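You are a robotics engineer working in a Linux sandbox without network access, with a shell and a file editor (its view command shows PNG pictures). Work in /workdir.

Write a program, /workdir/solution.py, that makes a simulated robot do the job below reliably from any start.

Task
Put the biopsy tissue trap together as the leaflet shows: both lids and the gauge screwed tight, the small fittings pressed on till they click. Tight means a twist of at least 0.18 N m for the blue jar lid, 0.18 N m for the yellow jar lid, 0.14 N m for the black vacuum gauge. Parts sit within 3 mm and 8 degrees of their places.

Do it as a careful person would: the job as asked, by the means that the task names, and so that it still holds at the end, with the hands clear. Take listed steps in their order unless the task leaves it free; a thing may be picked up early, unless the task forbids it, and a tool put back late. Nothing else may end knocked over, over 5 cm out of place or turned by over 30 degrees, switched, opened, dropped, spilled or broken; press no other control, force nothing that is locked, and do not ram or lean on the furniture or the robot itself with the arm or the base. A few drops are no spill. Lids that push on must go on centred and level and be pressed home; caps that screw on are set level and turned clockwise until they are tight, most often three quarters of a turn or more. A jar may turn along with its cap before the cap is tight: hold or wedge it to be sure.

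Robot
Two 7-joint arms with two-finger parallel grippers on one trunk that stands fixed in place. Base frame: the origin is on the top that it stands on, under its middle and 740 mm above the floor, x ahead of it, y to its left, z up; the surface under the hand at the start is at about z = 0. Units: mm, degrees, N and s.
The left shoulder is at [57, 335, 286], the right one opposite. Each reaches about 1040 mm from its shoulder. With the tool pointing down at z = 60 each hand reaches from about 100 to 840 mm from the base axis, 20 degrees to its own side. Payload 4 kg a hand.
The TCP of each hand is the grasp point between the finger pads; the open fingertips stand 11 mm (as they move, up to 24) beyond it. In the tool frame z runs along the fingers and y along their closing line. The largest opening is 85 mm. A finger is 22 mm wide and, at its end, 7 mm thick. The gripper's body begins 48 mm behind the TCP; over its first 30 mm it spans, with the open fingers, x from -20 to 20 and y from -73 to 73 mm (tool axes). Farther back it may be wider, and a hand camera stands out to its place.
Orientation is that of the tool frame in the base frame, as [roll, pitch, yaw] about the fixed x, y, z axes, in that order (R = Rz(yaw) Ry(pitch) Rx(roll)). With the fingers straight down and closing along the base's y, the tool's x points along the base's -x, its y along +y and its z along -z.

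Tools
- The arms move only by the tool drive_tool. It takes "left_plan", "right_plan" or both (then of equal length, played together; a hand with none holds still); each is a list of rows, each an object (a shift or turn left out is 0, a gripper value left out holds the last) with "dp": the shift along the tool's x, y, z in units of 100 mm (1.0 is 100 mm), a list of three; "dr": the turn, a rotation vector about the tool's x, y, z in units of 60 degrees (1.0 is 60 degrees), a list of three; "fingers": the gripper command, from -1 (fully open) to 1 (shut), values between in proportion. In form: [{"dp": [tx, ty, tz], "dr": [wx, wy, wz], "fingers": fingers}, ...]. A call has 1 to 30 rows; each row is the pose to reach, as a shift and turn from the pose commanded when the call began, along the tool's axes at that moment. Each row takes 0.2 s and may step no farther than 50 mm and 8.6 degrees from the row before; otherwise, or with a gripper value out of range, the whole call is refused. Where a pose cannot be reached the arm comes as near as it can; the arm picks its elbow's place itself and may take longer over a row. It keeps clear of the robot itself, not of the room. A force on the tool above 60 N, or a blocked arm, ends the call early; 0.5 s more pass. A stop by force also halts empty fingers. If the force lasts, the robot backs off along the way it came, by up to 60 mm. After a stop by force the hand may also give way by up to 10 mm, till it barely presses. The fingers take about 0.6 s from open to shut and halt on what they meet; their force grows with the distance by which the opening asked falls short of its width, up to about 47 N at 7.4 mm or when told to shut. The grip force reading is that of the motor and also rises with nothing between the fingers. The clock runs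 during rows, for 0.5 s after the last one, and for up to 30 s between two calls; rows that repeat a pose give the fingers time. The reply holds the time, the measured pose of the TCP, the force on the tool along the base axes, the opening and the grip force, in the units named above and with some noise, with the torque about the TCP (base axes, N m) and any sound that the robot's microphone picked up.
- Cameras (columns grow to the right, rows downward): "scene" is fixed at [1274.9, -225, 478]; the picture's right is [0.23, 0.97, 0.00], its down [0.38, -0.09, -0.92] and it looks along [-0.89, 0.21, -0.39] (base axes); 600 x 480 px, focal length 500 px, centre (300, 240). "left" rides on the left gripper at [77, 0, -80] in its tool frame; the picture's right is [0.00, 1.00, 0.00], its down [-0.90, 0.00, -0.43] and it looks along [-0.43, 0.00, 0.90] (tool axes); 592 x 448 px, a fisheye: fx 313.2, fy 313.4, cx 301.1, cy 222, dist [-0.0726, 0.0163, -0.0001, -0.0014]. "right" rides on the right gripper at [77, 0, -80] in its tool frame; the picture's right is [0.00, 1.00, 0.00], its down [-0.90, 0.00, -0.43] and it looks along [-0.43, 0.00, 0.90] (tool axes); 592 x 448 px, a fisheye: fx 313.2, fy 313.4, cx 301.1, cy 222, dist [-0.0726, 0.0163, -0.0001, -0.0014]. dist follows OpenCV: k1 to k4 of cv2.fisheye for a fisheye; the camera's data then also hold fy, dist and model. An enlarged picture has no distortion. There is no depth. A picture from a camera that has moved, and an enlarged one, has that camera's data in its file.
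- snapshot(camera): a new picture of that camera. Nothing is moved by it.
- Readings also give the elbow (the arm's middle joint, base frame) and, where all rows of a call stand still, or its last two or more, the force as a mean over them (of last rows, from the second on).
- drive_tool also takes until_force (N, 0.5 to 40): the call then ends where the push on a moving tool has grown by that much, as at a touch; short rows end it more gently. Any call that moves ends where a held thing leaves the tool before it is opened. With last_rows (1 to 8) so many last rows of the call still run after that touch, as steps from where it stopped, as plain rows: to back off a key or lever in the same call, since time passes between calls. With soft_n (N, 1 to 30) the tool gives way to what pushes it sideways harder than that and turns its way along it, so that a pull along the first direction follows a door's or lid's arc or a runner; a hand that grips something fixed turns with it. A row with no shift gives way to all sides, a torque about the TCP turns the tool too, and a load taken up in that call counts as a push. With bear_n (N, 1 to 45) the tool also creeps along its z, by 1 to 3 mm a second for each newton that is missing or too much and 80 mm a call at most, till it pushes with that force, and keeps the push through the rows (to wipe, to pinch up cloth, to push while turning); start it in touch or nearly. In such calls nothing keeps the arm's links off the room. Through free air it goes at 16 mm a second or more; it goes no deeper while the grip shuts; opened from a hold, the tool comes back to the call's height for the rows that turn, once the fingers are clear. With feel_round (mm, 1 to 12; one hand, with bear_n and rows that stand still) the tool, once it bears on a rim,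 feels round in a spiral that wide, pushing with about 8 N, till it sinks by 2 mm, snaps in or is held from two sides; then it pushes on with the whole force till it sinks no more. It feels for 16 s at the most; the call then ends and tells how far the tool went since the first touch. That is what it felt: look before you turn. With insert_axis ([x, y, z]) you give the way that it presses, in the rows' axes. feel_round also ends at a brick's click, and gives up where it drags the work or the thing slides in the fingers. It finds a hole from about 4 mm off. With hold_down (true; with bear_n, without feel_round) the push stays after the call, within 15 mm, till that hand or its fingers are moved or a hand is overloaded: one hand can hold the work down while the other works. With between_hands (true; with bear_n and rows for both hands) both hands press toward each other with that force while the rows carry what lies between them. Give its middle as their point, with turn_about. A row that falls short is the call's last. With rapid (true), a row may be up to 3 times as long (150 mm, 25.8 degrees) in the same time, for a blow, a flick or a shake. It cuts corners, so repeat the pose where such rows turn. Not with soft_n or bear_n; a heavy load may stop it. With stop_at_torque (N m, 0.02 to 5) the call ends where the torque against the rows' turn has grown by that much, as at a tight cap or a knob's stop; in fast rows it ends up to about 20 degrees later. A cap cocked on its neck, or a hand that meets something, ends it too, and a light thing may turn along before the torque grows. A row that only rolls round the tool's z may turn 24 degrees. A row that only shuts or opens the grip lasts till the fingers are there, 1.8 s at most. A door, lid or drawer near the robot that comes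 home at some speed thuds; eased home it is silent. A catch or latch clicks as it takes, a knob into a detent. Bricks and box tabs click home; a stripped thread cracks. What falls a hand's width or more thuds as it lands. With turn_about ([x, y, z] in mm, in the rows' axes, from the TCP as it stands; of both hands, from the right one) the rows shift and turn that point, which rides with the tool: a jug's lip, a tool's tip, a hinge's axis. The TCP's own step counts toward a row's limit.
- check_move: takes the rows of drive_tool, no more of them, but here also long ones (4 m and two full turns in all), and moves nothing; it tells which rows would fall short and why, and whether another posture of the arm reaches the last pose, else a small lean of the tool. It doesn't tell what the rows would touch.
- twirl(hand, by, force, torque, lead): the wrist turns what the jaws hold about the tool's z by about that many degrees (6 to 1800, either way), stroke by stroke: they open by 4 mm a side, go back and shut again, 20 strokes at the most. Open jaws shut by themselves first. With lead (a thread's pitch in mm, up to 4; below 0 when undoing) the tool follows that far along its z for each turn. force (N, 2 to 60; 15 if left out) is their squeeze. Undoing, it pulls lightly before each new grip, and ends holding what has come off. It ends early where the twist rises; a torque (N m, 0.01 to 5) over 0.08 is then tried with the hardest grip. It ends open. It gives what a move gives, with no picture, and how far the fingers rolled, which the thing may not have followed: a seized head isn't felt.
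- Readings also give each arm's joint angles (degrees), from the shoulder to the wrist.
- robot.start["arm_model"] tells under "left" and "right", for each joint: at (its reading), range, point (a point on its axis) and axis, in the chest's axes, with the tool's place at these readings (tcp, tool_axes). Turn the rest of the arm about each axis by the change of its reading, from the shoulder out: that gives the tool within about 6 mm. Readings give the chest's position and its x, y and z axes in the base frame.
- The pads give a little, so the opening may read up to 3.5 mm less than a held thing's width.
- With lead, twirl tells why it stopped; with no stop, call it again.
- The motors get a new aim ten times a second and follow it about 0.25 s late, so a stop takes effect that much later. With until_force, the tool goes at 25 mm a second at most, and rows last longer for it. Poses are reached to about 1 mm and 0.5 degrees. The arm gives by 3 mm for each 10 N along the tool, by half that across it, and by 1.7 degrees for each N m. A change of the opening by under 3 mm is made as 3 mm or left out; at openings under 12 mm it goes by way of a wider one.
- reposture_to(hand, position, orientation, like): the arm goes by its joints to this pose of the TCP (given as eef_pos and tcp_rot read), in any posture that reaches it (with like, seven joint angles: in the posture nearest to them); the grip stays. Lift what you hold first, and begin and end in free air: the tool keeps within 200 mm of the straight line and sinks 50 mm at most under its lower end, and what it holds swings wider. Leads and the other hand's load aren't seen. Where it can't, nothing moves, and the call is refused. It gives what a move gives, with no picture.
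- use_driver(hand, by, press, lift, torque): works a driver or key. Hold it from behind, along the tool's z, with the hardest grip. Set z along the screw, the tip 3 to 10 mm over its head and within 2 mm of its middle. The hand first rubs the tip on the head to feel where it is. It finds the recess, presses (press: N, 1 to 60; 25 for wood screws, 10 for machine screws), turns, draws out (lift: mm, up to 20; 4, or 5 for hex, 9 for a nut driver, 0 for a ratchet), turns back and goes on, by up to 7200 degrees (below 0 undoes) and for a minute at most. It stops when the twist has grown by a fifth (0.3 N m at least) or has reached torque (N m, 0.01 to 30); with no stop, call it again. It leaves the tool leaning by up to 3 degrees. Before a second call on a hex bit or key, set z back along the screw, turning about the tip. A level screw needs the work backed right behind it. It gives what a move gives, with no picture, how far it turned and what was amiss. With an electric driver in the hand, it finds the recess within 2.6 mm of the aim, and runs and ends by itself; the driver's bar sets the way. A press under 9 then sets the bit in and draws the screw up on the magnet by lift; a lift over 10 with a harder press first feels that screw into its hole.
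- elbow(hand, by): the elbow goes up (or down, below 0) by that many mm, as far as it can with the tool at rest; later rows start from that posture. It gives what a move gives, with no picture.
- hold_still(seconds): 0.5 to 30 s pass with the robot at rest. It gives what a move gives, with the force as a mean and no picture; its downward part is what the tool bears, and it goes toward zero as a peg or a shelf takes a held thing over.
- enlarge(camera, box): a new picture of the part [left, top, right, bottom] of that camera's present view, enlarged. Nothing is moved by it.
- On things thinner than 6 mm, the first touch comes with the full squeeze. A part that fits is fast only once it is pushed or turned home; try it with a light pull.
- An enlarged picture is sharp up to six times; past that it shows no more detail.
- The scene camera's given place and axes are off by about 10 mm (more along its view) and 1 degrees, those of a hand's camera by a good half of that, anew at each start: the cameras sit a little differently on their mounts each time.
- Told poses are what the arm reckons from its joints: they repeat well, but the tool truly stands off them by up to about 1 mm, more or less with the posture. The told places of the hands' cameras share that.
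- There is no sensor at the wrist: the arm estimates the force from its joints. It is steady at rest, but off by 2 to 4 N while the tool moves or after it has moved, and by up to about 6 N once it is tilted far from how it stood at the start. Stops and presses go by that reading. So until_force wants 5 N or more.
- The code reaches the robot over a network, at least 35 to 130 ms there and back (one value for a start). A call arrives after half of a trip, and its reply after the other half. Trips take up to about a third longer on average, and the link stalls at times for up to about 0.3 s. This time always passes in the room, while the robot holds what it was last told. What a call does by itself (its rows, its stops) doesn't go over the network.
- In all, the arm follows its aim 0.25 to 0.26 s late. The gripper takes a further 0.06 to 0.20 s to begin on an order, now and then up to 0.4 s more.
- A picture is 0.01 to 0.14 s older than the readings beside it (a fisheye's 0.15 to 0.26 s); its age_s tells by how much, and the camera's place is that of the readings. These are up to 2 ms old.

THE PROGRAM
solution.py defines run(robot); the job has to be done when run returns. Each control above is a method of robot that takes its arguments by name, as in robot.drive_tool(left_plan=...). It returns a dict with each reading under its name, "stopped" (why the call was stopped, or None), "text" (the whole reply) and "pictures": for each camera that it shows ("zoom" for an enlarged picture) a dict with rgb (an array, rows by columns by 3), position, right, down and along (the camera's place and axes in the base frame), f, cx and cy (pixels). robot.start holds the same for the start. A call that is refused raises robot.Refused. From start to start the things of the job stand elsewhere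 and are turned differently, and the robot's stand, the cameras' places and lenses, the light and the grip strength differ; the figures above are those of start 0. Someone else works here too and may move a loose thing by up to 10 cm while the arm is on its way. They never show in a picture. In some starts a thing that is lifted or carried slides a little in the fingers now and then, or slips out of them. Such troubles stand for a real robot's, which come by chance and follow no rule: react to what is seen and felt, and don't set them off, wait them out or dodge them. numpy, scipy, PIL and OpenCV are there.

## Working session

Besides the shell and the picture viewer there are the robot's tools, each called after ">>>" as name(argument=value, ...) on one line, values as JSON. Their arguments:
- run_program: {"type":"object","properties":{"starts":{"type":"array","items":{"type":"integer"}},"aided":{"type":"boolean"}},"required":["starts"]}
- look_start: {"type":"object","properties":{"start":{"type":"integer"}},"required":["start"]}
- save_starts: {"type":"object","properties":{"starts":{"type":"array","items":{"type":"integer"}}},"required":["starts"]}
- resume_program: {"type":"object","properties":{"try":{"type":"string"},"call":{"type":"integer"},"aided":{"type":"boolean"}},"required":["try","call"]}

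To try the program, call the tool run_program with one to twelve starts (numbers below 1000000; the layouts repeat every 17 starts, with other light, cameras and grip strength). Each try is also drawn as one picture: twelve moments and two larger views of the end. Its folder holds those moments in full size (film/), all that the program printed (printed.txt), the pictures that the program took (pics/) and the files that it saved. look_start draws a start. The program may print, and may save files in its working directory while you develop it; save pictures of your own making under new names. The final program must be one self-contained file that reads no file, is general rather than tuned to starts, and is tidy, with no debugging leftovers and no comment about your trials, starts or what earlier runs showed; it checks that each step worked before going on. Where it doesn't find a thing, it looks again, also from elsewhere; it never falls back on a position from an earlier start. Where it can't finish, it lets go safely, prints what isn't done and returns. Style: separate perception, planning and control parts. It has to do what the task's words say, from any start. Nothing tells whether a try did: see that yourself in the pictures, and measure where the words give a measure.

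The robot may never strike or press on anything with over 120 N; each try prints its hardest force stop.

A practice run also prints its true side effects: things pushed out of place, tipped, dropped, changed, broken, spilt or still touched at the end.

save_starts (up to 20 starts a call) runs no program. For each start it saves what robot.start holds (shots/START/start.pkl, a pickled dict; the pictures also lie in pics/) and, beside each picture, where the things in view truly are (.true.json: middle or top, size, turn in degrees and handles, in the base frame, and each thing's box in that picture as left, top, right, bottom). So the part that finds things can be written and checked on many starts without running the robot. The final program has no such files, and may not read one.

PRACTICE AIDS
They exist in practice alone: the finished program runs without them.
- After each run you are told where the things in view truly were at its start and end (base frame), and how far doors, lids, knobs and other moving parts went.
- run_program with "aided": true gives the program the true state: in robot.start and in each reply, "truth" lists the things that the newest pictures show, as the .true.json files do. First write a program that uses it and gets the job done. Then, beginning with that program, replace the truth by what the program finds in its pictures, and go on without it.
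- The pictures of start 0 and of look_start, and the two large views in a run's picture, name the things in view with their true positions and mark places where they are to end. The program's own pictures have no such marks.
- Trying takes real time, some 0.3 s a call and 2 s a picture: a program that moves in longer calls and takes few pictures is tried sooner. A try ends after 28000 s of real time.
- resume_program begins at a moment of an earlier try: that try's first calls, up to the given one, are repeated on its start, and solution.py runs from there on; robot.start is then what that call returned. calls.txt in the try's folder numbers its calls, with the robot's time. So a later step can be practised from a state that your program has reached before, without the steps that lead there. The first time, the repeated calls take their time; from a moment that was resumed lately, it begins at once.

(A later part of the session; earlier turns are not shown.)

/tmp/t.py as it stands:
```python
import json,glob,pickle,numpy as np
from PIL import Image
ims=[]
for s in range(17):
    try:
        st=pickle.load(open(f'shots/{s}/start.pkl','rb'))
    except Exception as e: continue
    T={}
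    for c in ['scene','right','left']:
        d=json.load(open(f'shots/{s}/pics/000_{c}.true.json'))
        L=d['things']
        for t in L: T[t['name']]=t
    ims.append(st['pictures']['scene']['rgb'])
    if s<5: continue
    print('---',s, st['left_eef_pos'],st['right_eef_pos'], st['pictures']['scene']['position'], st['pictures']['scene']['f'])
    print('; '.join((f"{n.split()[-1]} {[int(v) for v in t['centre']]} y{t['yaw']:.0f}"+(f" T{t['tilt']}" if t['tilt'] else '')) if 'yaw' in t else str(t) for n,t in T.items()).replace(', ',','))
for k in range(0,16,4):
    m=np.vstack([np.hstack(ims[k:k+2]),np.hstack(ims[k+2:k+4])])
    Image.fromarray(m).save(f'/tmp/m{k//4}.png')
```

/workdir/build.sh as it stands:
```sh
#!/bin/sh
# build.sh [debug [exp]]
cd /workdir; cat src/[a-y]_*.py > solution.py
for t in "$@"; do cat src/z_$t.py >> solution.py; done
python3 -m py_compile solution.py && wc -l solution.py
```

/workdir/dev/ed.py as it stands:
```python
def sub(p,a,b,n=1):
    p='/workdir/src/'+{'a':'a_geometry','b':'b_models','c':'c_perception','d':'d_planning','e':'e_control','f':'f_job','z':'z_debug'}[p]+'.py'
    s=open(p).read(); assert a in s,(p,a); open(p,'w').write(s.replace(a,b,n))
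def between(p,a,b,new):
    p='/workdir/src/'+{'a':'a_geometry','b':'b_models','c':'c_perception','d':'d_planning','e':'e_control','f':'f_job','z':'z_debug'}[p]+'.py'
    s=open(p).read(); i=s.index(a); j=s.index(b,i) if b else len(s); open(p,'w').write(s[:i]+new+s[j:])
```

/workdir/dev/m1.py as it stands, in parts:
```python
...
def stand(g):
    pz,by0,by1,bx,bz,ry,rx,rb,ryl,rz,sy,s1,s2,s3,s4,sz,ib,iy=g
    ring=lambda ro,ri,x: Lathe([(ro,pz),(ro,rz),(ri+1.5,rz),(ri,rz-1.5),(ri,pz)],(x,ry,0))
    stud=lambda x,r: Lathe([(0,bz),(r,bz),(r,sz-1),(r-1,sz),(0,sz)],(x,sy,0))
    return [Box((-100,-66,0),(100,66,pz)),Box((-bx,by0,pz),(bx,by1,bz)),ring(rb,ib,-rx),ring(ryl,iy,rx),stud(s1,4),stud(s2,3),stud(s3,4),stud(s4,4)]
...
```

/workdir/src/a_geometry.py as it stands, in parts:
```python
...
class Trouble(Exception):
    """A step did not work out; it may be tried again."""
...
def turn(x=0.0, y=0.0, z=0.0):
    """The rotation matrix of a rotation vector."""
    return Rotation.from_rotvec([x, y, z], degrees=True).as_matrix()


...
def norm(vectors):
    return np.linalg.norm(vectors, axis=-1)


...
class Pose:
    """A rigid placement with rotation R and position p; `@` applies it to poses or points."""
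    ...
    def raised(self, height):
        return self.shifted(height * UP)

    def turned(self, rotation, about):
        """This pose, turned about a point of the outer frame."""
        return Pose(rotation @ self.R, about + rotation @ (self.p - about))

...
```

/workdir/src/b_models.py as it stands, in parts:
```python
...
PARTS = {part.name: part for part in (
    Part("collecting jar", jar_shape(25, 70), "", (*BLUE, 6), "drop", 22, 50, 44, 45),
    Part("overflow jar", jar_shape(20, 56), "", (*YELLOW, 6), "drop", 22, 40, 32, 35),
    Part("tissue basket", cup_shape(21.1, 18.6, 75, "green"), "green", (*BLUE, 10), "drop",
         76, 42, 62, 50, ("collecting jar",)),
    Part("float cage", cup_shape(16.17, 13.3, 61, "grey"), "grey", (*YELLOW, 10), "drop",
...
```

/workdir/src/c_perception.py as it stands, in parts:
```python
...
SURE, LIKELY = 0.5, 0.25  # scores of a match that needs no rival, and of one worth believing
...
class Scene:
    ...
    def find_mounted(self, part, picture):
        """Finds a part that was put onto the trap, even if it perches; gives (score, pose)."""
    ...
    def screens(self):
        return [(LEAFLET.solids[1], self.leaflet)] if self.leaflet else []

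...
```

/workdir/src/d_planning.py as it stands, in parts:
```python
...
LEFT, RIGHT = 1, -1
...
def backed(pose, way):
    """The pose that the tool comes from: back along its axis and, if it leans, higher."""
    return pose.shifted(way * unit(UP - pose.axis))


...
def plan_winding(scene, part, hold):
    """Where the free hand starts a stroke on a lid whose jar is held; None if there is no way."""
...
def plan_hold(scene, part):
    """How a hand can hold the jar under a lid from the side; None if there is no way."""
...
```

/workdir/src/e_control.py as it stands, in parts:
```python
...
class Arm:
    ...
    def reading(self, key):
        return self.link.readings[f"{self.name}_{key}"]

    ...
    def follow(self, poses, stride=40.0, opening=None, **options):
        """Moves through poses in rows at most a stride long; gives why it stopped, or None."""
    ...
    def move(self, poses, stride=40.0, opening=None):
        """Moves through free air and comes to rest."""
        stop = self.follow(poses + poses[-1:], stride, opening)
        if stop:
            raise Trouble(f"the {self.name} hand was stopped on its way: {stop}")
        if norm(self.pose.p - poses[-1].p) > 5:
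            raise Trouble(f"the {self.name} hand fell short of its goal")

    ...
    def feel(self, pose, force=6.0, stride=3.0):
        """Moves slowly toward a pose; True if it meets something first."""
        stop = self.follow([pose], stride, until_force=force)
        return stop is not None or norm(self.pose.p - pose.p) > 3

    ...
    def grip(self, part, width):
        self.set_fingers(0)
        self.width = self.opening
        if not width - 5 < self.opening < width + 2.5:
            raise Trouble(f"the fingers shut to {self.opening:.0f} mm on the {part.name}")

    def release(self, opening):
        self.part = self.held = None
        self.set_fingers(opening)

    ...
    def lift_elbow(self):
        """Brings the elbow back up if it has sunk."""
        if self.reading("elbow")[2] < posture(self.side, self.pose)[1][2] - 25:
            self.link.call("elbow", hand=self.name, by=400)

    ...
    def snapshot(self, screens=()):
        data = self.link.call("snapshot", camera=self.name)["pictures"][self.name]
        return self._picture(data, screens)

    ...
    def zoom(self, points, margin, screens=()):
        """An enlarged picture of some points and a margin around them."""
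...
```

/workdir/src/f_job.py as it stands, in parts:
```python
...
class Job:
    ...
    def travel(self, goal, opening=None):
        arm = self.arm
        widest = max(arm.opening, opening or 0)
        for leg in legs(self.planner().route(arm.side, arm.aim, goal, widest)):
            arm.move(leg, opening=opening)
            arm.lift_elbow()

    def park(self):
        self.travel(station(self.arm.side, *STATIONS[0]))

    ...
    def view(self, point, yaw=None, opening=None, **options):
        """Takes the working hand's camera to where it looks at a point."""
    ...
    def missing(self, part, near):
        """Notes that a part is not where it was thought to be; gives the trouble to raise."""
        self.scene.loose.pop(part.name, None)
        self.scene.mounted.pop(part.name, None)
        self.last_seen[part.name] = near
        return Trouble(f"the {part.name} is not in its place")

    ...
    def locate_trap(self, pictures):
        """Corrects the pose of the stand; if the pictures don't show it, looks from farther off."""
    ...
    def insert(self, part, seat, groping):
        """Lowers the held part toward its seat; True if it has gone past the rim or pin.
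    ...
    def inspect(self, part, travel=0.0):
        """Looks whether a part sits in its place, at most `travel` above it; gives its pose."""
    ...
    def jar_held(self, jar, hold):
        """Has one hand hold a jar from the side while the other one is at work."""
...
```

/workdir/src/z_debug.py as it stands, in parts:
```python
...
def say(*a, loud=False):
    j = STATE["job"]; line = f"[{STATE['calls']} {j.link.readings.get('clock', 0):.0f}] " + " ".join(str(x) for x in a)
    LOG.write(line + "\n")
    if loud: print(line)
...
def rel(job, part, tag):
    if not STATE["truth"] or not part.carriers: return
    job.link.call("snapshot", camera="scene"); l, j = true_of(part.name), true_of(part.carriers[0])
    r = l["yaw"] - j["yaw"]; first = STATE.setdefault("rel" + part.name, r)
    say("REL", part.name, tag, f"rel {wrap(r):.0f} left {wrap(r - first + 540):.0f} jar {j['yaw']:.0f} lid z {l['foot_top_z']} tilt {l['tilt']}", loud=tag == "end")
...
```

```bash
cd /workdir && cut -c1-260 runs/032_start2/log.txt; ls runs/032_start2/pics | head -30
```

```text
[327 540]     l 4  [483.7  16.5 119.2] F [-0.8  1.1  0.1] Mz -0.01 op 58.4 J [ 82  86 -63  84 -88] E 467
[328 540] REL yellow lid start rel -86 left -180 jar -26 lid z [54.0, 85.0] tilt 0
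[329 543]     l 13  [452.4 -32.  172.8] F [-2.1  1.1 -0.3] Mz 0.14 op 58.4 J [ 79  81 -56  86 -60] E 510
[330 546]     elbow left [ 57.1  38.1  25.4  80.4 -16.9  65.2 -87.3] [206.9, 114.0, 614.9] 
[332 546] check_stand True 0.84 [434.5  34.8  -0.9] yaw -55.3 moved [-0.3 -0.4  0. ]
[332 546] mounted yellow lid 0.80 [0.5 0.4 4.4] err [-0.1  1.2  2.7] tilt 0.6/0
[333 550]     l 12  [471.6 201.  275. ] F [-0.6 -0.4  0.2] Mz 0.11 op 58.4 J [ 24  95  -6  66 -43] E 689
[334 553]     l 11  [371.8 387.7 377.9] F [ 0.   0.1 -0.1] Mz -0.02 op 58.4 J [ 30 101   3  77   4] E 702
[335 554]     l 4  [358.8 400.3 377.8] F [-1.1 -0.6  0.4] Mz -0.02 op 58.4 J [ 31 102   4  77   8] E 700
[336 556]     r 6  [ 357.7 -400.3  377.9] F [ 0.8  0.9 -0.2] Mz 0.13 op 85.2 J [ 28 102   3  77  10] E 699
[337 564]     reposture_to right [  1.   15.1  -1.9 110.2 104.9 -65.6 -60.8] [169.2, -334.2, 691.9] 
[338 565]     r 4  [474.3 -36.  260.3] F [-0.5 -0.2  0.6] Mz 0.24 op 66.4 J [ -2 120  94 -62 -36] E 656
[339 567]     r 6  [476.1 -22.7  80.8] F [-1.1 -1.6  0.9] Mz 0.32 op 66.0 J [ -3 120  78 -62  -4] E 525
[340 570]     r 9 {'until_force': 10} [480.7   1.3  42.9] F [-2.2 -2.1  1.4] Mz 0.13 op 66.0 J [ -4 117  73 -61   0] E 486
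[341 570]     r 2  [480.6   1.5  42.8] F [-2.2 -2.   1.3] Mz 0.13 op 66.0 J [ -4 117  73 -61   0] E 487
[342 572]     r 2  [480.6   0.3  45.9] F [-1.1 -0.8  0.3] Mz 0.26 op 66.4 J [ -4 118  73 -61   0] E 490
[343 572]     r 2  [480.7   0.3  42.7] F [-0.7 -0.1  0.3] Mz 0.26 op 66.0 J [ -4 117  73 -61   0] E 487
[343 572] centre 3 [-0.14, -0.42, -0.07] rot [-0. -0.  0.]
[344 574]     r 2  [481.1   0.5  42.9] F [-1.2  0.3  0. ] Mz 0.09 op 38.8 J [ -4 117  74 -61  -1] E 487
[344 574] hold -1 yaw 80 [480.8   0.7  42.8]
[345 577]     l 10  [442.2 299.2 297.6] F [-1.1  0.2 -0.3] Mz 0.0 op 58.4 J [ 29 103 -15  66 -23] E 704
[346 579]     l 8  [486.4 154.7 203.5] F [-1.1 -0.6  0.7] Mz 0.05 op 58.4 J [ 29 104 -36  55 -55] E 673
[347 581]     l 8  [482.   34.4 125. ] F [-0.1  0.1  1.7] Mz 0.08 op 58.4 J [ 25 105 -55  47 -73] E 630
[348 584]     l 9 {'until_force': 10} [482.9  24.4  81.9] F [-1.6 -0.3 -0.3] Mz 0.12 op 58.4 J [ 21 106 -60  42 -68] E 609
[349 584]     l 2  [482.9  24.3  82.4] F [-1.6 -0.2 -0.5] Mz 0.12 op 58.4 J [ 21 106 -60  42 -68] E 609
[350 586]     l 2  [482.2  24.2  82.2] F [-2.6  0.3  0.1] Mz 0.14 op 46.4 J [ 21 106 -60  42 -68] E 610
[351 589]     l 15 {'stop_at_torque': 0.4} [485.3  24.4  81.7] F [-1.8  1.9  1.8] Mz -0.27 op 46.0 J [ 20  98 -52  51 -60] E 593 stopped in row 11 (left hand): the torque grew by the amount asked; the commanded pose is now the measured one
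[351 589] M [0.05, -0.07, -0.27] [-0.19, -0.13, 0.44] F [-1.8, 1.9, 1.8] [0.1, -0.8, 0.9]
[352 589] REL yellow lid stroke rel -100 left 166 jar -27 lid z [54.0, 85.0] tilt 0
[354 590]     l 2  [485.7  24.1  81.9] F [-1.1  0.2  0.7] Mz -0.08 op 58.0 J [ 20  98 -52  51 -61] E 593
[355 592]     l 4  [483.3  24.1  82.1] F [-2.3 -0.2  1.3] Mz 0.01 op 58.0 J [ 20 106 -60  42 -68] E 610
[356 594]     l 2  [483.3  24.1  82.1] F [-1.9  0.1  1.2] Mz -0.03 op 46.0 J [ 20 106 -60  42 -68] E 609
[357 595]     l 15 {'stop_at_torque': 0.4} [484.   24.   82.1] F [-1.5  0.4  1. ] Mz -0.02 op 46.0 J [ 20 105 -59  43 -68] E 608 stopped in row 3 (left hand): the torque grew by the amount asked; the commanded pose is now the measured one
[357 595] M [0.03, 0.01, -0.02] [0.07, -0.2, 0.21] F [-1.5, 0.4, 1.0] [-0.4, -0.6, -0.3]
[358 595] REL yellow lid stroke rel -101 left 165 jar -28 lid z [54.0, 85.0] tilt 0
[360 596]     l 2  [484.   24.   82.1] F [-1.5  0.3  0.6] Mz -0.03 op 58.8 J [ 20 105 -59  42 -68] E 608
[361 597]     l 2  [482.9  24.1  81.9] F [-0.9  1.  -0.5] Mz -0.03 op 58.8 J [ 20 106 -60  41 -68] E 609
[362 599]     l 2  [482.9  24.2  82.2] F [ 1.6  1.6 -0.1] Mz 0.02 op 46.0 J [ 20 107 -61  40 -68] E 611
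[363 600]     l 15 {'stop_at_torque': 0.4} [484.   23.9  82.1] F [0.5 0.9 0.2] Mz 0.05 op 46.0 J [ 20 106 -60  41 -68] E 610 stopped in row 3 (left hand): the torque grew by the amount asked; the commanded pose is now the measured one
[363 600] M [-0.2, 0.07, 0.05] [-0.15, -0.05, 0.22] F [0.5, 0.9, 0.2] [-2.3, -0.9, 1.6]
[364 600] REL yellow lid stroke rel -101 left 165 jar -29 lid z [54.0, 85.0] tilt 0
[366 602]     l 2  [484.   23.9  82. ] F [-0.8  0.5  0.2] Mz 0.02 op 58.4 J [ 20 106 -60  41 -68] E 610
[366 602] M [-0.1, 0.12, 0.02] [-0.16, -0.02, 0.26] F [-0.8, 0.5, 0.2] [-1.3, -0.9, 1.4]
[367 602] REL yellow lid stroke rel -100 left 166 jar -29 lid z [54.0, 85.0] tilt 0
[369 603]     l 2  [484.   23.9  82.1] F [-0.7  0.4  0.3] Mz 0.0 op 58.4 J [ 20 106 -60  41 -68] E 610
[370 604]     l 3  [482.9  33.3 126.2] F [-0.5  1.2  1.1] Mz -0.15 op 58.4 J [ 23 105 -54  46 -74] E 632
[371 607]     l 9  [483.2 177.6 217.5] F [-1.   1.  -0.8] Mz 0.04 op 58.4 J [ 27 104 -32  56 -51] E 680
[372 609]     l 9  [421.2 333.  324.9] F [-1.3  0.4 -0.2] Mz -0.07 op 58.4 J [ 28 103  -9  69 -14] E 705
[373 612]     l 8  [358.4 400.4 377.9] F [-0.3 -0.6  0.2] Mz -0.02 op 58.4 J [ 31 102   4  77   8] E 699
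[374 612] REL yellow lid end rel -100 left 166 jar -29 lid z [54.0, 85.0] tilt 0
[375 613]     r 2  [482.3   0.3  42.9] F [-0.9 -0.9  1.2] Mz 0.24 op 66.8 J [ -5 119  69 -61   2] E 487
[376 617]     r 17  [475.9 -37.3 380.8] F [-0.7 -0.8  0.4] Mz 0.13 op 66.8 J [ -5 112 104 -62 -62] E 694
[377 626]     reposture_to right [-14.1  -8.3   2.  101.8  -2.6  76.7  16.3] [-0.1, -320.0, 702.0] 
[378 630]     r 19  [447.  -60.5 215.1] F [ 2.4 -0.9 -0.5] Mz -0.16 op 66.8 J [-18  90  10  63 -44] E 661
[379 632]     r 6  [423.6  17.5 172. ] F [-0.3 -1.5  1.6] Mz -0.03 op 66.8 J [-17  86  11  61 -52] E 632
[381 632] check_stand True 0.84 [435.7  34.9  -0.2] yaw -55.3 moved [1.2 0.1 0.7]
[381 632] mounted yellow lid 0.89 [1.2 0.1 0.6] err [ 0.1  0.5 -0.4] tilt 0.1/0
340_scene.json
340_scene.png
343_zoom.json
343_zoom.png
344_left.json
344_left.png
365_scene.json
365_scene.png
366_zoom.json
366_zoom.png
371_scene.json
371_scene.png
372_zoom.json
372_zoom.png
377_scene.json
377_scene.png
378_zoom.json
378_zoom.png
380_scene.json
380_scene.png
381_zoom.json
381_zoom.png
387_scene.json
387_scene.png
393_zoom.json
393_zoom.png
394_right.json
394_right.png
```

View /workdir/runs/032_start2/film.png

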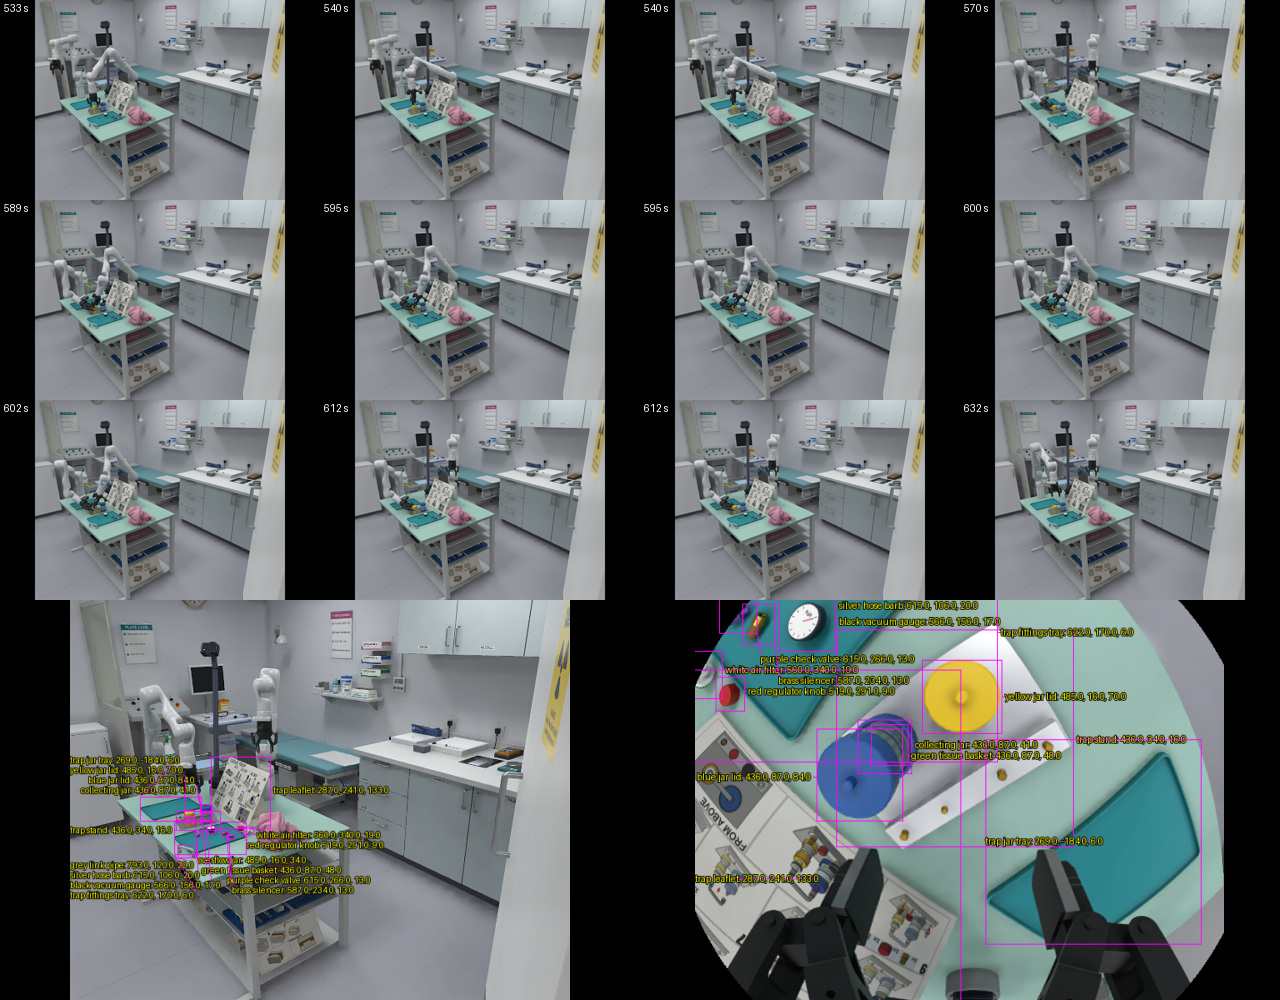

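```bash
cd /workdir && python3 -c "
import cv2,numpy as np
a=cv2.imread('runs/032_start2/pics/366_zoom.png'); b=cv2.imread([__import__('glob').glob('runs/032_start2/o0332_mounted*')][0][0])
h=500; f=lambda i: cv2.resize(i,(int(i.shape[1]*h/i.shape[0]),h)); cv2.imwrite('/tmp/v.png',np.hstack([f(a),f(b)]))"
cat > src/z_exp.py <<'EOF'
RESUME = "/workdir/runs/029_start2/state_07.pkl"
def experiment(job):
    part = PARTS["yellow lid"]; job.arm = job.arms[LEFT]
    for a in job.arms.values(): a.aim = a.pose
    job.arm.move([job.arm.aim.raised(40)], 15); job.arm.lift_elbow()
    hold = plan_hold(job.scene, part)
    with job.jar_held(PARTS[part.carriers[0]], hold):
        arm, start = job.arm, plan_winding(job.scene, part, hold)
        job.travel(backed(start, 45), 58); arm.feel(start, 10, 5.0)
        for k in range(2):
            arm.move([start]); arm.grip(part, 46)
            for a in range(4, 31, 4):
                arm.follow([start.turned(turn(z=-a), hold.then.p)])
                say("M", a, arm.reading("moment"), job.arms[-arm.side].reading("moment")); rel(job, part, "stroke")
            arm.release(58)
        arm.follow([backed(arm.aim, 45)], 15); job.park()
    print(job.link.sounds)
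EOF
./build.sh debug exp
```

```text
2370 solution.py
```

View /tmp/v.png

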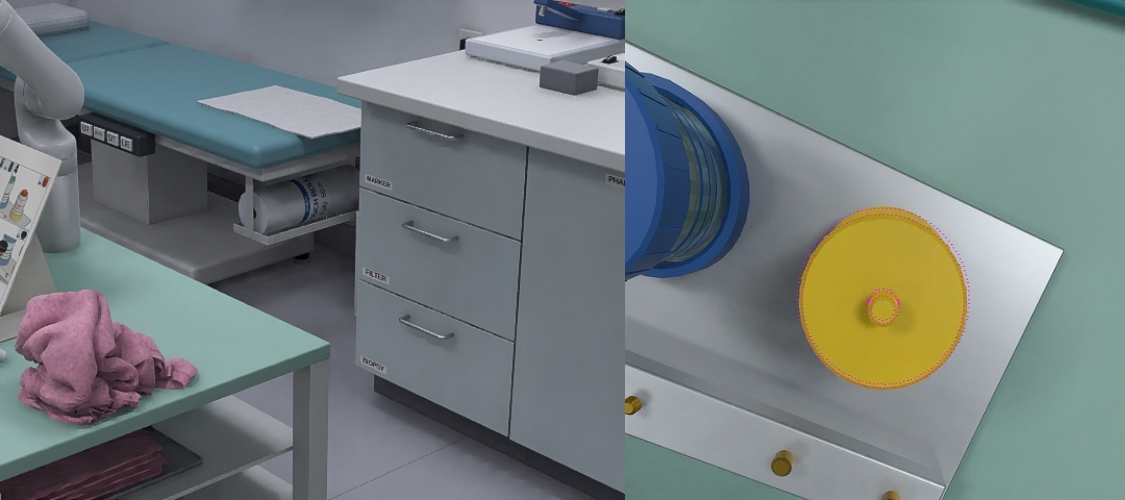

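>>> resume_program(try="029_start2", call=299, aided=true)

```text
start 2: the program ran to its end; ended at 624 s after 58 calls; force stops 0; side effects: none; picture: runs/033_start2/film.png
truly, at the start (base frame, mm): trap stand middle [436.0, 35.0, 16.0], turned -55.0 degrees; collecting jar middle [168.0, -154.0, 39.0], turned 45.0 degrees; overflow jar middle [239.0, -83.0, 32.0], turned 45.0 degrees; green tissue basket middle [231.0, -216.0, 42.0], turned 45.0 degrees; white float cage middle [341.0, -53.0, 31.0], turned 147.0 degrees; orange float middle [505.0, 194.0, 18.0], turned 45.0 degrees; grey link pipe middle [793.0, 120.0, 20.0], turned -113.0 degrees; blue jar lid middle [296.0, -281.0, 20.0], turned 45.0 degrees; yellow jar lid middle [575.0, -73.0, 16.0], turned 123.0 degrees; purple check valve middle [617.0, 266.0, 13.0], turned -93.0 degrees; white air filter middle [560.0, 340.0, 19.0], turned 168.0 degrees; silver hose barb middle [615.0, 106.0, 20.0], turned 45.0 degrees; black vacuum gauge middle [566.0, 156.0, 17.0], turned 45.0 degrees; red regulator knob middle [519.0, 291.0, 9.0], turned -138.0 degrees; brass silencer middle [589.0, 235.0, 13.0], turned 136.0 degrees; trap leaflet middle [287.0, 241.0, 133.0], turned 45.0 degrees
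truly, at the end (base frame, mm): trap stand middle [436.0, 34.0, 16.0], turned -55.0 degrees; collecting jar middle [436.0, 87.0, 41.0], turned -119.0 degrees; overflow jar middle [483.0, 16.0, 34.0], turned -26.0 degrees; green tissue basket middle [436.0, 87.0, 48.0], turned -120.0 degrees; white float cage middle [484.0, 16.0, 41.0], turned 75.0 degrees; grey link pipe middle [793.0, 120.0, 20.0], turned -113.0 degrees; blue jar lid middle [436.0, 87.0, 84.0], turned 72.0 degrees; yellow jar lid middle [483.0, 16.0, 70.0], turned -127.0 degrees; purple check valve middle [615.0, 266.0, 13.0], turned 178.0 degrees; white air filter middle [560.0, 340.0, 19.0], turned 168.0 degrees; silver hose barb middle [615.0, 106.0, 20.0], turned 45.0 degrees; black vacuum gauge middle [566.0, 156.0, 17.0], turned 45.0 degrees; red regulator knob middle [519.0, 291.0, 9.0], turned -138.0 degrees; brass silencer middle [587.0, 234.0, 13.0], turned -159.0 degrees; trap leaflet middle [287.0, 241.0, 133.0], turned 45.0 degrees; trap jar tray middle [269.0, -184.0, 6.0], turned 45.0 degrees
[]
```

```bash
cd /workdir && grep -E "\] (M|REL)" runs/033_start2/log.txt | paste - - | cut -c1-200
```

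```text
[327 540]     l 4  [483.7  16.5 119.2] F [-0.8  1.1  0.1] Mz -0.01 op 58.4 J [ 82  86 -63  84 -88] E 467	[329 546]     l 10  [484.7 183.  221.7] F [-0.7  0.  -0.2] Mz 0.02 op 58.4 J [ 20  97  -7  59 -
[330 548]     l 8  [431.9 319.4 312.7] F [-1.7 -0.6  1.2] Mz -0.03 op 58.4 J [ 19 102  -2  67 -29] E 704	[331 550]     l 9  [358.1 400.2 377.8] F [-0.6 -0.8  0. ] Mz 0.16 op 58.4 J [ 25 102   2  77  1
[332 552]     r 6  [ 357.6 -400.3  377.9] F [0.1 1.3 1.2] Mz 0.09 op 85.2 J [ 28 102   3  77  10] E 699	[334 562]     r 4  [474.4 -35.2 260.2] F [-1.8 -0.1  0.8] Mz 0.09 op 66.0 J [ -2 119  94 -61 -36
[335 564]     r 6  [475.7 -22.5  80. ] F [-1.9 -0.1  1.1] Mz 0.02 op 66.4 J [ -3 120  78 -62  -4] E 524	[336 566]     r 9 {'until_force': 10} [480.5   2.   42.4] F [-1.2  0.2  1.4] Mz 0.25 op 66.0 J [
[337 567]     r 2  [481.6   1.9  43.5] F [-0.8 -0.6  1.1] Mz 0.25 op 66.4 J [ -4 117  73 -61  -1] E 488	[338 569]     r 2  [481.6   1.9  43.6] F [-0.6 -0.2  1.6] Mz 0.22 op 38.8 J [ -4 117  73 -61  -1
[339 571]     l 10  [442.5 299.6 297.7] F [-1.   0.2 -0.5] Mz 0.03 op 58.4 J [ 22 103 -13  66 -25] E 704	[340 574]     l 8  [485.7 155.4 203.1] F [-1.6  0.5 -0.3] Mz 0.03 op 58.4 J [ 21 104 -32  53 -5
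[341 576]     l 8  [482.6  35.1 126.4] F [-0.2 -0.1  0.6] Mz 0.03 op 58.4 J [ 16 105 -50  43 -78] E 635	[342 578]     l 10 {'until_force': 10} [483.8  24.8  81.3] F [-2.2  0.3  1.3] Mz 0.22 op 58.4 J 
[343 580]     l 2  [483.8  25.4  82.6] F [-1.2  0.5  1.1] Mz 0.14 op 58.4 J [ 12 106 -55  38 -72] E 614	[344 581]     l 2  [482.7  24.7  81.9] F [-2.7  0.2  1.8] Mz 0.0 op 46.4 J [ 12 106 -55  38 -72]
[345 582]     l 1  [483.5  24.6  82. ] F [-3.9 -0.1  1.8] Mz 0.26 op 46.4 J [ 12 104 -53  40 -70] E 611	[345 582] M 4 [-0.03, 0.19, 0.26] [-0.12, -0.15, -0.09]
[346 582] REL yellow lid stroke rel -87 left -180 jar -27 lid z [54.0, 85.0] tilt 0	[347 583]     l 1  [483.9  24.8  81.8] F [-3.8 -0.4  1.9] Mz 0.28 op 46.4 J [ 12 102 -51  42 -68] E 607
[347 583] M 8 [0.0, 0.13, 0.28] [-0.1, -0.1, -0.26]	[348 583] REL yellow lid stroke rel -92 left 175 jar -27 lid z [54.0, 85.0] tilt 0
[349 584]     l 1  [484.8  25.   81.7] F [-4.4 -1.9 -0.4] Mz 0.33 op 46.4 J [ 12 100 -49  45 -66] E 602	[349 584] M 12 [-0.06, 0.1, 0.33] [-0.08, -0.23, -0.21]
[350 584] REL yellow lid stroke rel -96 left 171 jar -27 lid z [54.0, 85.0] tilt 0	[351 584]     l 1  [485.3  25.   82. ] F [-4.6 -0.9  1.2] Mz 0.37 op 46.4 J [ 12  98 -47  47 -64] E 600
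[351 584] M 16 [-0.08, 0.19, 0.37] [-0.14, -0.28, -0.41]	[352 584] REL yellow lid stroke rel -100 left 167 jar -27 lid z [54.0, 85.0] tilt 0
[353 586]     l 1  [486.7  25.2  81.8] F [-4.   0.   0.6] Mz 0.56 op 46.0 J [ 11  96 -45  49 -63] E 595	[353 586] M 20 [-0.02, 0.05, 0.56] [-0.11, -0.1, -0.48]
[354 586] REL yellow lid stroke rel -101 left 166 jar -27 lid z [54.0, 85.0] tilt 0	[355 587]     l 1  [487.4  25.9  81.9] F [-4.1  2.3  1.7] Mz 0.4 op 46.0 J [ 11  94 -43  52 -61] E 591
[355 587] M 24 [-0.1, -0.17, 0.4] [-0.05, -0.11, -0.31]	[356 587] REL yellow lid stroke rel -100 left 167 jar -27 lid z [54.0, 85.0] tilt 0
[357 588]     l 1  [488.3  26.2  82.1] F [-3.1  2.   1.9] Mz 0.46 op 45.6 J [ 11  92 -41  54 -59] E 587	[357 588] M 28 [0.03, -0.09, 0.46] [-0.13, -0.08, -0.38]
[358 588] REL yellow lid stroke rel -101 left 166 jar -27 lid z [54.0, 85.0] tilt 0	[359 589]     l 2  [487.8  24.3  81.7] F [-0.6  0.3 -0.1] Mz -0.01 op 58.4 J [ 10  92 -41  54 -58] E 585
[360 590]     l 5  [483.9  24.7  81.2] F [-1.7  0.6  0.4] Mz 0.12 op 58.4 J [ 13 106 -55  38 -71] E 613	[361 592]     l 2  [483.   24.2  81.3] F [-4.2  0.8  1.9] Mz 0.08 op 46.0 J [ 13 106 -55  38 -71
[362 593]     l 1  [483.8  24.4  81.5] F [-2.7  0.3  1.2] Mz 0.98 op 46.0 J [ 13 104 -54  40 -70] E 610	[362 593] M 4 [-0.08, 0.22, 0.98] [-0.22, -0.17, -0.71]
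[363 593] REL yellow lid stroke rel -100 left 167 jar -28 lid z [54.0, 85.0] tilt 0	[364 594]     l 1  [484.5  23.4  81.5] F [-3.7 -1.9  0.7] Mz 0.97 op 46.0 J [ 13 102 -52  42 -68] E 605
[364 594] M 8 [-0.1, 0.13, 0.97] [-0.27, -0.09, -0.67]	[365 594] REL yellow lid stroke rel -100 left 167 jar -28 lid z [54.0, 85.0] tilt 0
[366 595]     l 1  [485.1  24.6  81.3] F [-3.7 -1.4  0.7] Mz 0.76 op 46.4 J [ 13 100 -50  45 -66] E 602	[366 595] M 12 [-0.07, 0.11, 0.76] [-0.13, -0.09, -0.51]
[367 595] REL yellow lid stroke rel -100 left 167 jar -28 lid z [54.0, 85.0] tilt 0	[368 596]     l 1  [485.7  25.6  81.3] F [-3.5 -0.4  2. ] Mz 0.69 op 46.4 J [ 12  98 -47  47 -64] E 599
[368 596] M 16 [-0.13, -0.07, 0.69] [-0.14, 0.04, -0.42]	[369 596] REL yellow lid stroke rel -101 left 166 jar -27 lid z [54.0, 85.0] tilt 0
[370 597]     l 1  [486.5  26.1  81.4] F [-2.7  2.6  1.3] Mz 0.57 op 46.0 J [ 12  96 -45  50 -62] E 595	[370 597] M 20 [-0.01, -0.16, 0.57] [-0.02, 0.05, -0.3]
[371 597] REL yellow lid stroke rel -101 left 166 jar -27 lid z [54.0, 85.0] tilt 0	[372 598]     l 1  [487.2  25.2  81.6] F [-2.9  1.7  0.7] Mz 0.41 op 46.0 J [ 12  94 -43  52 -60] E 589
[372 598] M 24 [-0.11, -0.4, 0.41] [-0.02, 0.22, -0.3]	[373 598] REL yellow lid stroke rel -100 left 167 jar -27 lid z [54.0, 85.0] tilt 0
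[374 599]     l 1  [487.1  24.6  81.5] F [-3.   0.2  1.3] Mz 0.72 op 45.6 J [ 11  92 -42  54 -59] E 586	[374 599] M 28 [0.02, -0.16, 0.72] [-0.16, 0.2, -0.46]
[375 599] REL yellow lid stroke rel -101 left 166 jar -27 lid z [54.0, 85.0] tilt 0	[376 600]     l 2  [487.1  24.6  81.5] F [-1.1  0.8  0.9] Mz 0.02 op 58.4 J [ 11  92 -42  54 -58] E 585
[377 601]     l 3  [491.1  33.3 126. ] F [-1.   0.   1.2] Mz 0.04 op 58.4 J [ 12  90 -39  60 -61] E 604	[378 604]     l 11  [480.4 222.4 244.8] F [-1.   0.5  0.6] Mz 0.07 op 58.4 J [ 15  95 -20  68 -3
[379 606]     l 9  [402.1 365.2 351. ] F [ 0.6  0.1 -0.3] Mz -0.07 op 58.4 J [ 17 100  -5  75   2] E 707	[380 608]     l 6  [358.1 399.7 377.4] F [0.6 0.3 0.1] Mz 0.01 op 58.4 J [ 18 102   1  77  12] 
[381 610]     r 2  [481.    1.7  43.3] F [-1.4 -0.6  0.4] Mz 0.11 op 66.8 J [ -4 117  73 -61   0] E 487	[382 614]     r 17  [474.2 -35.1 380.3] F [-0.9 -0.5  0.9] Mz 0.17 op 66.8 J [ -2 110 105 -65 -6
```

```bash
cd /workdir && cat > /tmp/e5.py <<'EOF'
import sys; sys.path.insert(0,'/workdir/dev')
from ed import *
between('f',"    def inspect(","    # ---------------------------------------------------------------- fastening",'''    def inspect(self, part, travel=0.0):
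        """Looks whether a part sits in its place, at most `travel` above it; gives its pose."""
        scene, level, askew = self.scene, self.scene.mounted[part.name], None
        for twist, slant in ((0, 6), (70, 20), (-140, 20)):
            pose = scene.stand @ level
            self.view(pose @ (0, 0, part.shape.height), self.arm.yaw + twist,
                      distance=170 + 2 * (slant - 6), slant=slant)
            close = self.arm.zoom(pose @ part.shape.points, 35, scene.screens())
            self.locate_trap([close, self.arm.snapshot(scene.screens())])
            score, pose = scene.find_mounted(part, close)
            if score < LIKELY:
                continue
            foot = scene.stand.inverse @ pose.p
            miss = foot - part.seat
            if norm(miss[:2]) < 4.5 and miss[2] < travel + 4 and pose.tilt < 8:
                scene.mounted[part.name] = Pose(level.R, np.r_[foot[:2], level.p[2]])
                return scene.stand @ scene.mounted[part.name]
            askew = pose
        if askew is None:
            raise self.missing(part, scene.stand @ part.seat)
        del scene.mounted[part.name]
        scene.loose[part.name] = askew
        raise Trouble(f"the {part.name} sits askew")

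''')
EOF
python3 /tmp/e5.py; ./build.sh debug
```

```text
2356 solution.py
```

>>> run_program(starts=[45,34,37,36], aided=true)

```text
start 45: the program ran to its end; ended at 1515 s after 848 calls; force stops 0; side effects: none; picture: runs/034_start45/film.png
truly, at the start (base frame, mm): trap stand middle [355.0, -42.0, 16.0], turned 63.0 degrees; collecting jar middle [543.0, -291.0, 39.0], turned 135.0 degrees; overflow jar middle [472.0, -221.0, 32.0], turned 135.0 degrees; green tissue basket middle [605.0, -229.0, 42.0], turned 135.0 degrees; white float cage middle [573.0, -88.0, 35.0], turned -163.0 degrees; orange float middle [195.0, 45.0, 18.0], turned 135.0 degrees; grey link pipe middle [248.0, 314.0, 23.0], turned 71.0 degrees; blue jar lid middle [670.0, -164.0, 20.0], turned 135.0 degrees; yellow jar lid middle [506.0, 32.0, 16.0], turned 38.0 degrees; purple check valve middle [99.0, 32.0, 9.0], turned -65.0 degrees; white air filter middle [123.0, 115.0, 22.0], turned 55.0 degrees; silver hose barb middle [283.0, 156.0, 20.0], turned 135.0 degrees; black vacuum gauge middle [233.0, 106.0, 17.0], turned 135.0 degrees; red regulator knob middle [203.0, 175.0, 13.0], turned 64.0 degrees; brass silencer middle [62.0, 66.0, 9.0], turned -87.0 degrees; trap leaflet middle [202.0, -216.0, 133.0], turned 134.0 degrees
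truly, at the end (base frame, mm): trap stand middle [356.0, -43.0, 16.0], turned 63.0 degrees; collecting jar middle [310.0, -67.0, 41.0], turned -123.0 degrees; overflow jar middle [349.0, 8.0, 34.0], turned -167.0 degrees; green tissue basket middle [310.0, -68.0, 48.0], turned -31.0 degrees; white float cage middle [349.0, 8.0, 41.0], turned -107.0 degrees; grey link pipe middle [329.0, -29.0, 133.0], turned 63.0 degrees; blue jar lid middle [310.0, -67.0, 84.0], turned -12.0 degrees; yellow jar lid middle [349.0, 8.0, 70.0], turned -85.0 degrees; purple check valve middle [310.0, -67.0, 107.0], turned -159.0 degrees; white air filter middle [349.0, 8.0, 100.0], turned 87.0 degrees; silver hose barb middle [362.0, -133.0, 38.0], turned -140.0 degrees; black vacuum gauge middle [384.0, -91.0, 35.0], turned 150.0 degrees; red regulator knob middle [411.0, -37.0, 31.0], turned 176.0 degrees; brass silencer middle [432.0, 4.0, 36.0], turned 77.0 degrees; trap leaflet middle [178.0, -243.0, 133.0], turned 139.0 degrees
Trouble: the tissue basket is not in its place.
   at call 141
[152 280] read_part tissue basket [ 604.8 -228.9    4.1] [ 608.8 -137.9    4. ] err [-1.2  0.1 -0.5] tilt 0.0/0
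[312 573] REL blue lid end rel 110 left 1 jar -123 lid z [68.0, 99.0] tilt 0
[403 765] REL yellow lid end rel 82 left -1 jar -167 lid z [54.0, 86.0] tilt 1
Trouble: the fingers met something on their way to the check valve.
   at call 421
Trouble: the fingers met something on their way to the check valve.
   at call 433
[739 1340] insert regulator knob False foot-seat [ 0.3 -0.4 17.1] F [ 1.2 -1.7  0. ]
[848 1515] END undone [] real 2505

start 34: the program ran to its end; ended at 105 s after 87 calls; force stops 0; side effects: none; picture: runs/034_start34/film.png
truly, at the start (base frame, mm): trap stand middle [411.0, 15.0, 16.0], turned 124.0 degrees; collecting jar middle [578.0, -256.0, 39.0], turned 135.0 degrees; overflow jar middle [508.0, -185.0, 32.0], turned 135.0 degrees; green tissue basket middle [641.0, -194.0, 42.0], turned 135.0 degrees; white float cage middle [610.0, -71.0, 35.0], turned 42.0 degrees; orange float middle [231.0, 81.0, 18.0], turned 135.0 degrees; grey link pipe middle [275.0, 244.0, 24.0], turned -164.0 degrees; blue jar lid middle [706.0, -129.0, 20.0], turned 135.0 degrees; yellow jar lid middle [540.0, 121.0, 16.0], turned -150.0 degrees; purple check valve middle [220.0, 293.0, 13.0], turned -176.0 degrees; white air filter middle [171.0, 131.0, 22.0], turned 45.0 degrees; silver hose barb middle [318.0, 191.0, 20.0], turned 135.0 degrees; black vacuum gauge middle [269.0, 141.0, 17.0], turned 135.0 degrees; red regulator knob middle [221.0, 170.0, 13.0], turned 42.0 degrees; brass silencer middle [135.0, 78.0, 9.0], turned 25.0 degrees; trap leaflet middle [257.0, -212.0, 133.0], turned 139.0 degrees
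truly, at the end (base frame, mm): trap stand middle [411.0, 15.0, 16.0], turned 124.0 degrees; collecting jar middle [578.0, -256.0, 39.0], turned 135.0 degrees; overflow jar middle [508.0, -185.0, 32.0], turned 135.0 degrees; green tissue basket middle [641.0, -194.0, 42.0], turned 135.0 degrees; white float cage middle [610.0, -71.0, 35.0], turned 42.0 degrees; orange float middle [231.0, 81.0, 18.0], turned 135.0 degrees; grey link pipe middle [275.0, 244.0, 24.0], turned -164.0 degrees; blue jar lid middle [706.0, -129.0, 20.0], turned 135.0 degrees; yellow jar lid middle [540.0, 121.0, 16.0], turned -150.0 degrees; purple check valve middle [220.0, 293.0, 13.0], turned -176.0 degrees; white air filter middle [171.0, 131.0, 22.0], turned 45.0 degrees; silver hose barb middle [318.0, 191.0, 20.0], turned 135.0 degrees; black vacuum gauge middle [269.0, 141.0, 17.0], turned 135.0 degrees; red regulator knob middle [221.0, 170.0, 13.0], turned 42.0 degrees; brass silencer middle [135.0, 78.0, 9.0], turned 25.0 degrees; trap leaflet middle [257.0, -212.0, 133.0], turned 139.0 degrees
Giving up: the stand was not found.
[87 104] END undone ['collecting jar', 'overflow jar', 'tissue basket', 'float cage', 'float', 'blue lid', 'yellow lid', 'check valve', 'air filter', 'link pipe', 'vacuum gauge', 'hose barb', 'regulator knob', 'silencer'] real 158

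start 37: the program ran to its end; ended at 1584 s after 928 calls; force stops 0; side effects: none; picture: runs/034_start37/film.png
truly, at the start (base frame, mm): trap stand middle [488.0, 53.0, 16.0], turned -131.0 degrees; collecting jar middle [578.0, -256.0, 39.0], turned 135.0 degrees; overflow jar middle [508.0, -185.0, 32.0], turned 135.0 degrees; green tissue basket middle [641.0, -194.0, 42.0], turned 135.0 degrees; white float cage middle [571.0, -95.0, 35.0], turned 9.0 degrees; orange float middle [231.0, 81.0, 18.0], turned 135.0 degrees; grey link pipe middle [338.0, 292.0, 23.0], turned 30.0 degrees; blue jar lid middle [706.0, -129.0, 20.0], turned 135.0 degrees; yellow jar lid middle [629.0, -25.0, 20.0], turned -19.0 degrees; purple check valve middle [315.0, 364.0, 9.0], turned 41.0 degrees; white air filter middle [268.0, 303.0, 22.0], turned -83.0 degrees; silver hose barb middle [318.0, 191.0, 20.0], turned 135.0 degrees; black vacuum gauge middle [269.0, 141.0, 17.0], turned 135.0 degrees; red regulator knob middle [160.0, 73.0, 9.0], turned -20.0 degrees; brass silencer middle [225.0, 187.0, 13.0], turned 57.0 degrees; trap leaflet middle [250.0, -187.0, 133.0], turned 134.0 degrees
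truly, at the end (base frame, mm): trap stand middle [489.0, 54.0, 16.0], turned -131.0 degrees; collecting jar middle [539.0, 66.0, 41.0], turned 50.0 degrees; overflow jar middle [484.0, 2.0, 34.0], turned 124.0 degrees; green tissue basket middle [539.0, 66.0, 48.0], turned -130.0 degrees; white float cage middle [484.0, 2.0, 41.0], turned 105.0 degrees; grey link pipe middle [511.0, 33.0, 133.0], turned 49.0 degrees; blue jar lid middle [539.0, 66.0, 84.0], turned 150.0 degrees; yellow jar lid middle [484.0, 2.0, 70.0], turned 13.0 degrees; purple check valve middle [539.0, 66.0, 107.0], turned 102.0 degrees; white air filter middle [484.0, 2.0, 100.0], turned 137.0 degrees; silver hose barb middle [505.0, 143.0, 38.0], turned -155.0 degrees; black vacuum gauge middle [474.0, 106.0, 35.0], turned 135.0 degrees; red regulator knob middle [434.0, 61.0, 31.0], turned 27.0 degrees; brass silencer middle [404.0, 26.0, 36.0], turned 92.0 degrees; trap leaflet middle [188.0, -252.0, 133.0], turned 128.0 degrees; trap fittings tray middle [246.0, 199.0, 6.0], turned 138.0 degrees
[296 522] REL blue lid end rel 100 left 1 jar 50 lid z [68.0, 100.0] tilt 1
[388 707] REL yellow lid end rel -111 left 1 jar 119 lid z [54.0, 86.0] tilt 1
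[503 894] insert air filter False foot-seat [-0.  -0.1 17. ] F [2.6 1.4 0.5]
Trouble: the hose barb has not clicked.
   at call 739
Trouble: the hose barb has not clicked.
   at call 752
Trouble: the fingers shut to 29 mm on the regulator knob.
   at call 776
Trouble: the fingers met something on their way to the regulator knob.
   at call 786
[809 1379] insert regulator knob False foot-seat [-0.1  0.3 17.4] F [-0.7  0.3  0.6]
Trouble: the silencer is not in its place.
   at call 844
[856 1457] read_part silencer [223.5 189.    4. ] [228.2 194.1  12.9] err [-0.  -1.3 -0.1] tilt 90.0/96
[928 1584] END undone [] real 2682

start 36: the program ran to its end; ended at 1029 s after 485 calls; force stops 1, the hardest at 60 N; side effects: none; picture: runs/034_start36/film.png
truly, at the start (base frame, mm): trap stand middle [436.0, 35.0, 16.0], turned -55.0 degrees; collecting jar middle [168.0, -154.0, 39.0], turned 45.0 degrees; overflow jar middle [239.0, -83.0, 32.0], turned 45.0 degrees; green tissue basket middle [231.0, -216.0, 42.0], turned 45.0 degrees; white float cage middle [341.0, -53.0, 31.0], turned 147.0 degrees; orange float middle [505.0, 194.0, 18.0], turned 45.0 degrees; grey link pipe middle [793.0, 120.0, 20.0], turned -113.0 degrees; blue jar lid middle [296.0, -281.0, 20.0], turned 45.0 degrees; yellow jar lid middle [575.0, -73.0, 16.0], turned 123.0 degrees; purple check valve middle [617.0, 266.0, 13.0], turned -93.0 degrees; white air filter middle [560.0, 340.0, 19.0], turned 168.0 degrees; silver hose barb middle [615.0, 106.0, 20.0], turned 45.0 degrees; black vacuum gauge middle [566.0, 156.0, 17.0], turned 45.0 degrees; red regulator knob middle [519.0, 291.0, 9.0], turned -138.0 degrees; brass silencer middle [589.0, 235.0, 13.0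], turned 136.0 degrees; trap leaflet middle [287.0, 241.0, 133.0], turned 45.0 degrees
truly, at the end (base frame, mm): trap stand middle [436.0, 35.0, 16.0], turned -55.0 degrees; collecting jar middle [437.0, 87.0, 41.0], turned -24.0 degrees; overflow jar middle [485.0, 16.0, 34.0], turned 11.0 degrees; green tissue basket middle [437.0, 87.0, 48.0], turned -25.0 degrees; white float cage middle [484.0, 15.0, 41.0], turned 41.0 degrees; orange float middle [484.0, 15.0, 28.0], turned 20.0 degrees; grey link pipe middle [793.0, 120.0, 20.0], turned -113.0 degrees; blue jar lid middle [437.0, 87.0, 84.0], turned -180.0 degrees; yellow jar lid middle [575.0, -73.0, 16.0], turned 123.0 degrees; purple check valve middle [617.0, 266.0, 13.0], turned -150.0 degrees; white air filter middle [560.0, 340.0, 19.0], turned 168.0 degrees; silver hose barb middle [615.0, 106.0, 20.0], turned 45.0 degrees; black vacuum gauge middle [566.0, 156.0, 17.0], turned 45.0 degrees; red regulator knob middle [519.0, 291.0, 9.0], turned -138.0 degrees; brass silencer middle [589.0, 235.0, 13.0], turned 137.0 degrees; trap leaflet middle [287.0, 241.0, 133.0], turned 45.0 degrees
Trouble: the left hand was stopped on its way: stopped in row 4 (left hand): the force on the tool passed its limit at 60 N (the readings are from after the stop); the commanded pose is now the measured one.
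   at call 274
Trouble: the left hand was stopped on its way: stopped in row 4 (left hand): the arm was blocked (hand on something outside); the commanded pose is now the measured one.
   at call 309
Trouble: the left hand was stopped on its way: stopped in row 4 (left hand): the arm was blocked (hand on something outside); the commanded pose is now the measured one.
   at call 344
Trouble: the left hand was stopped on its way: stopped in row 4 (left hand): the arm was blocked (hand on something outside); the commanded pose is now the measured one.
   at call 379
Trouble: the left hand was stopped on its way: stopped in row 4 (left hand): the arm was blocked (hand on something outside); the commanded pose is now the measured one.
   at call 414
Trouble: the left hand was stopped on its way: stopped in row 4 (left hand): the arm was blocked (hand on something outside); the commanded pose is now the measured one.
   at call 449
Trouble: the left hand was stopped on its way: stopped in row 4 (left hand): the arm was blocked (hand on something outside); the commanded pose is now the measured one.
   at call 484
[485 1029] END undone ['blue lid', 'yellow lid', 'check valve', 'air filter', 'link pipe', 'vacuum gauge', 'hose barb', 'regulator knob', 'silencer'] real 1476
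```

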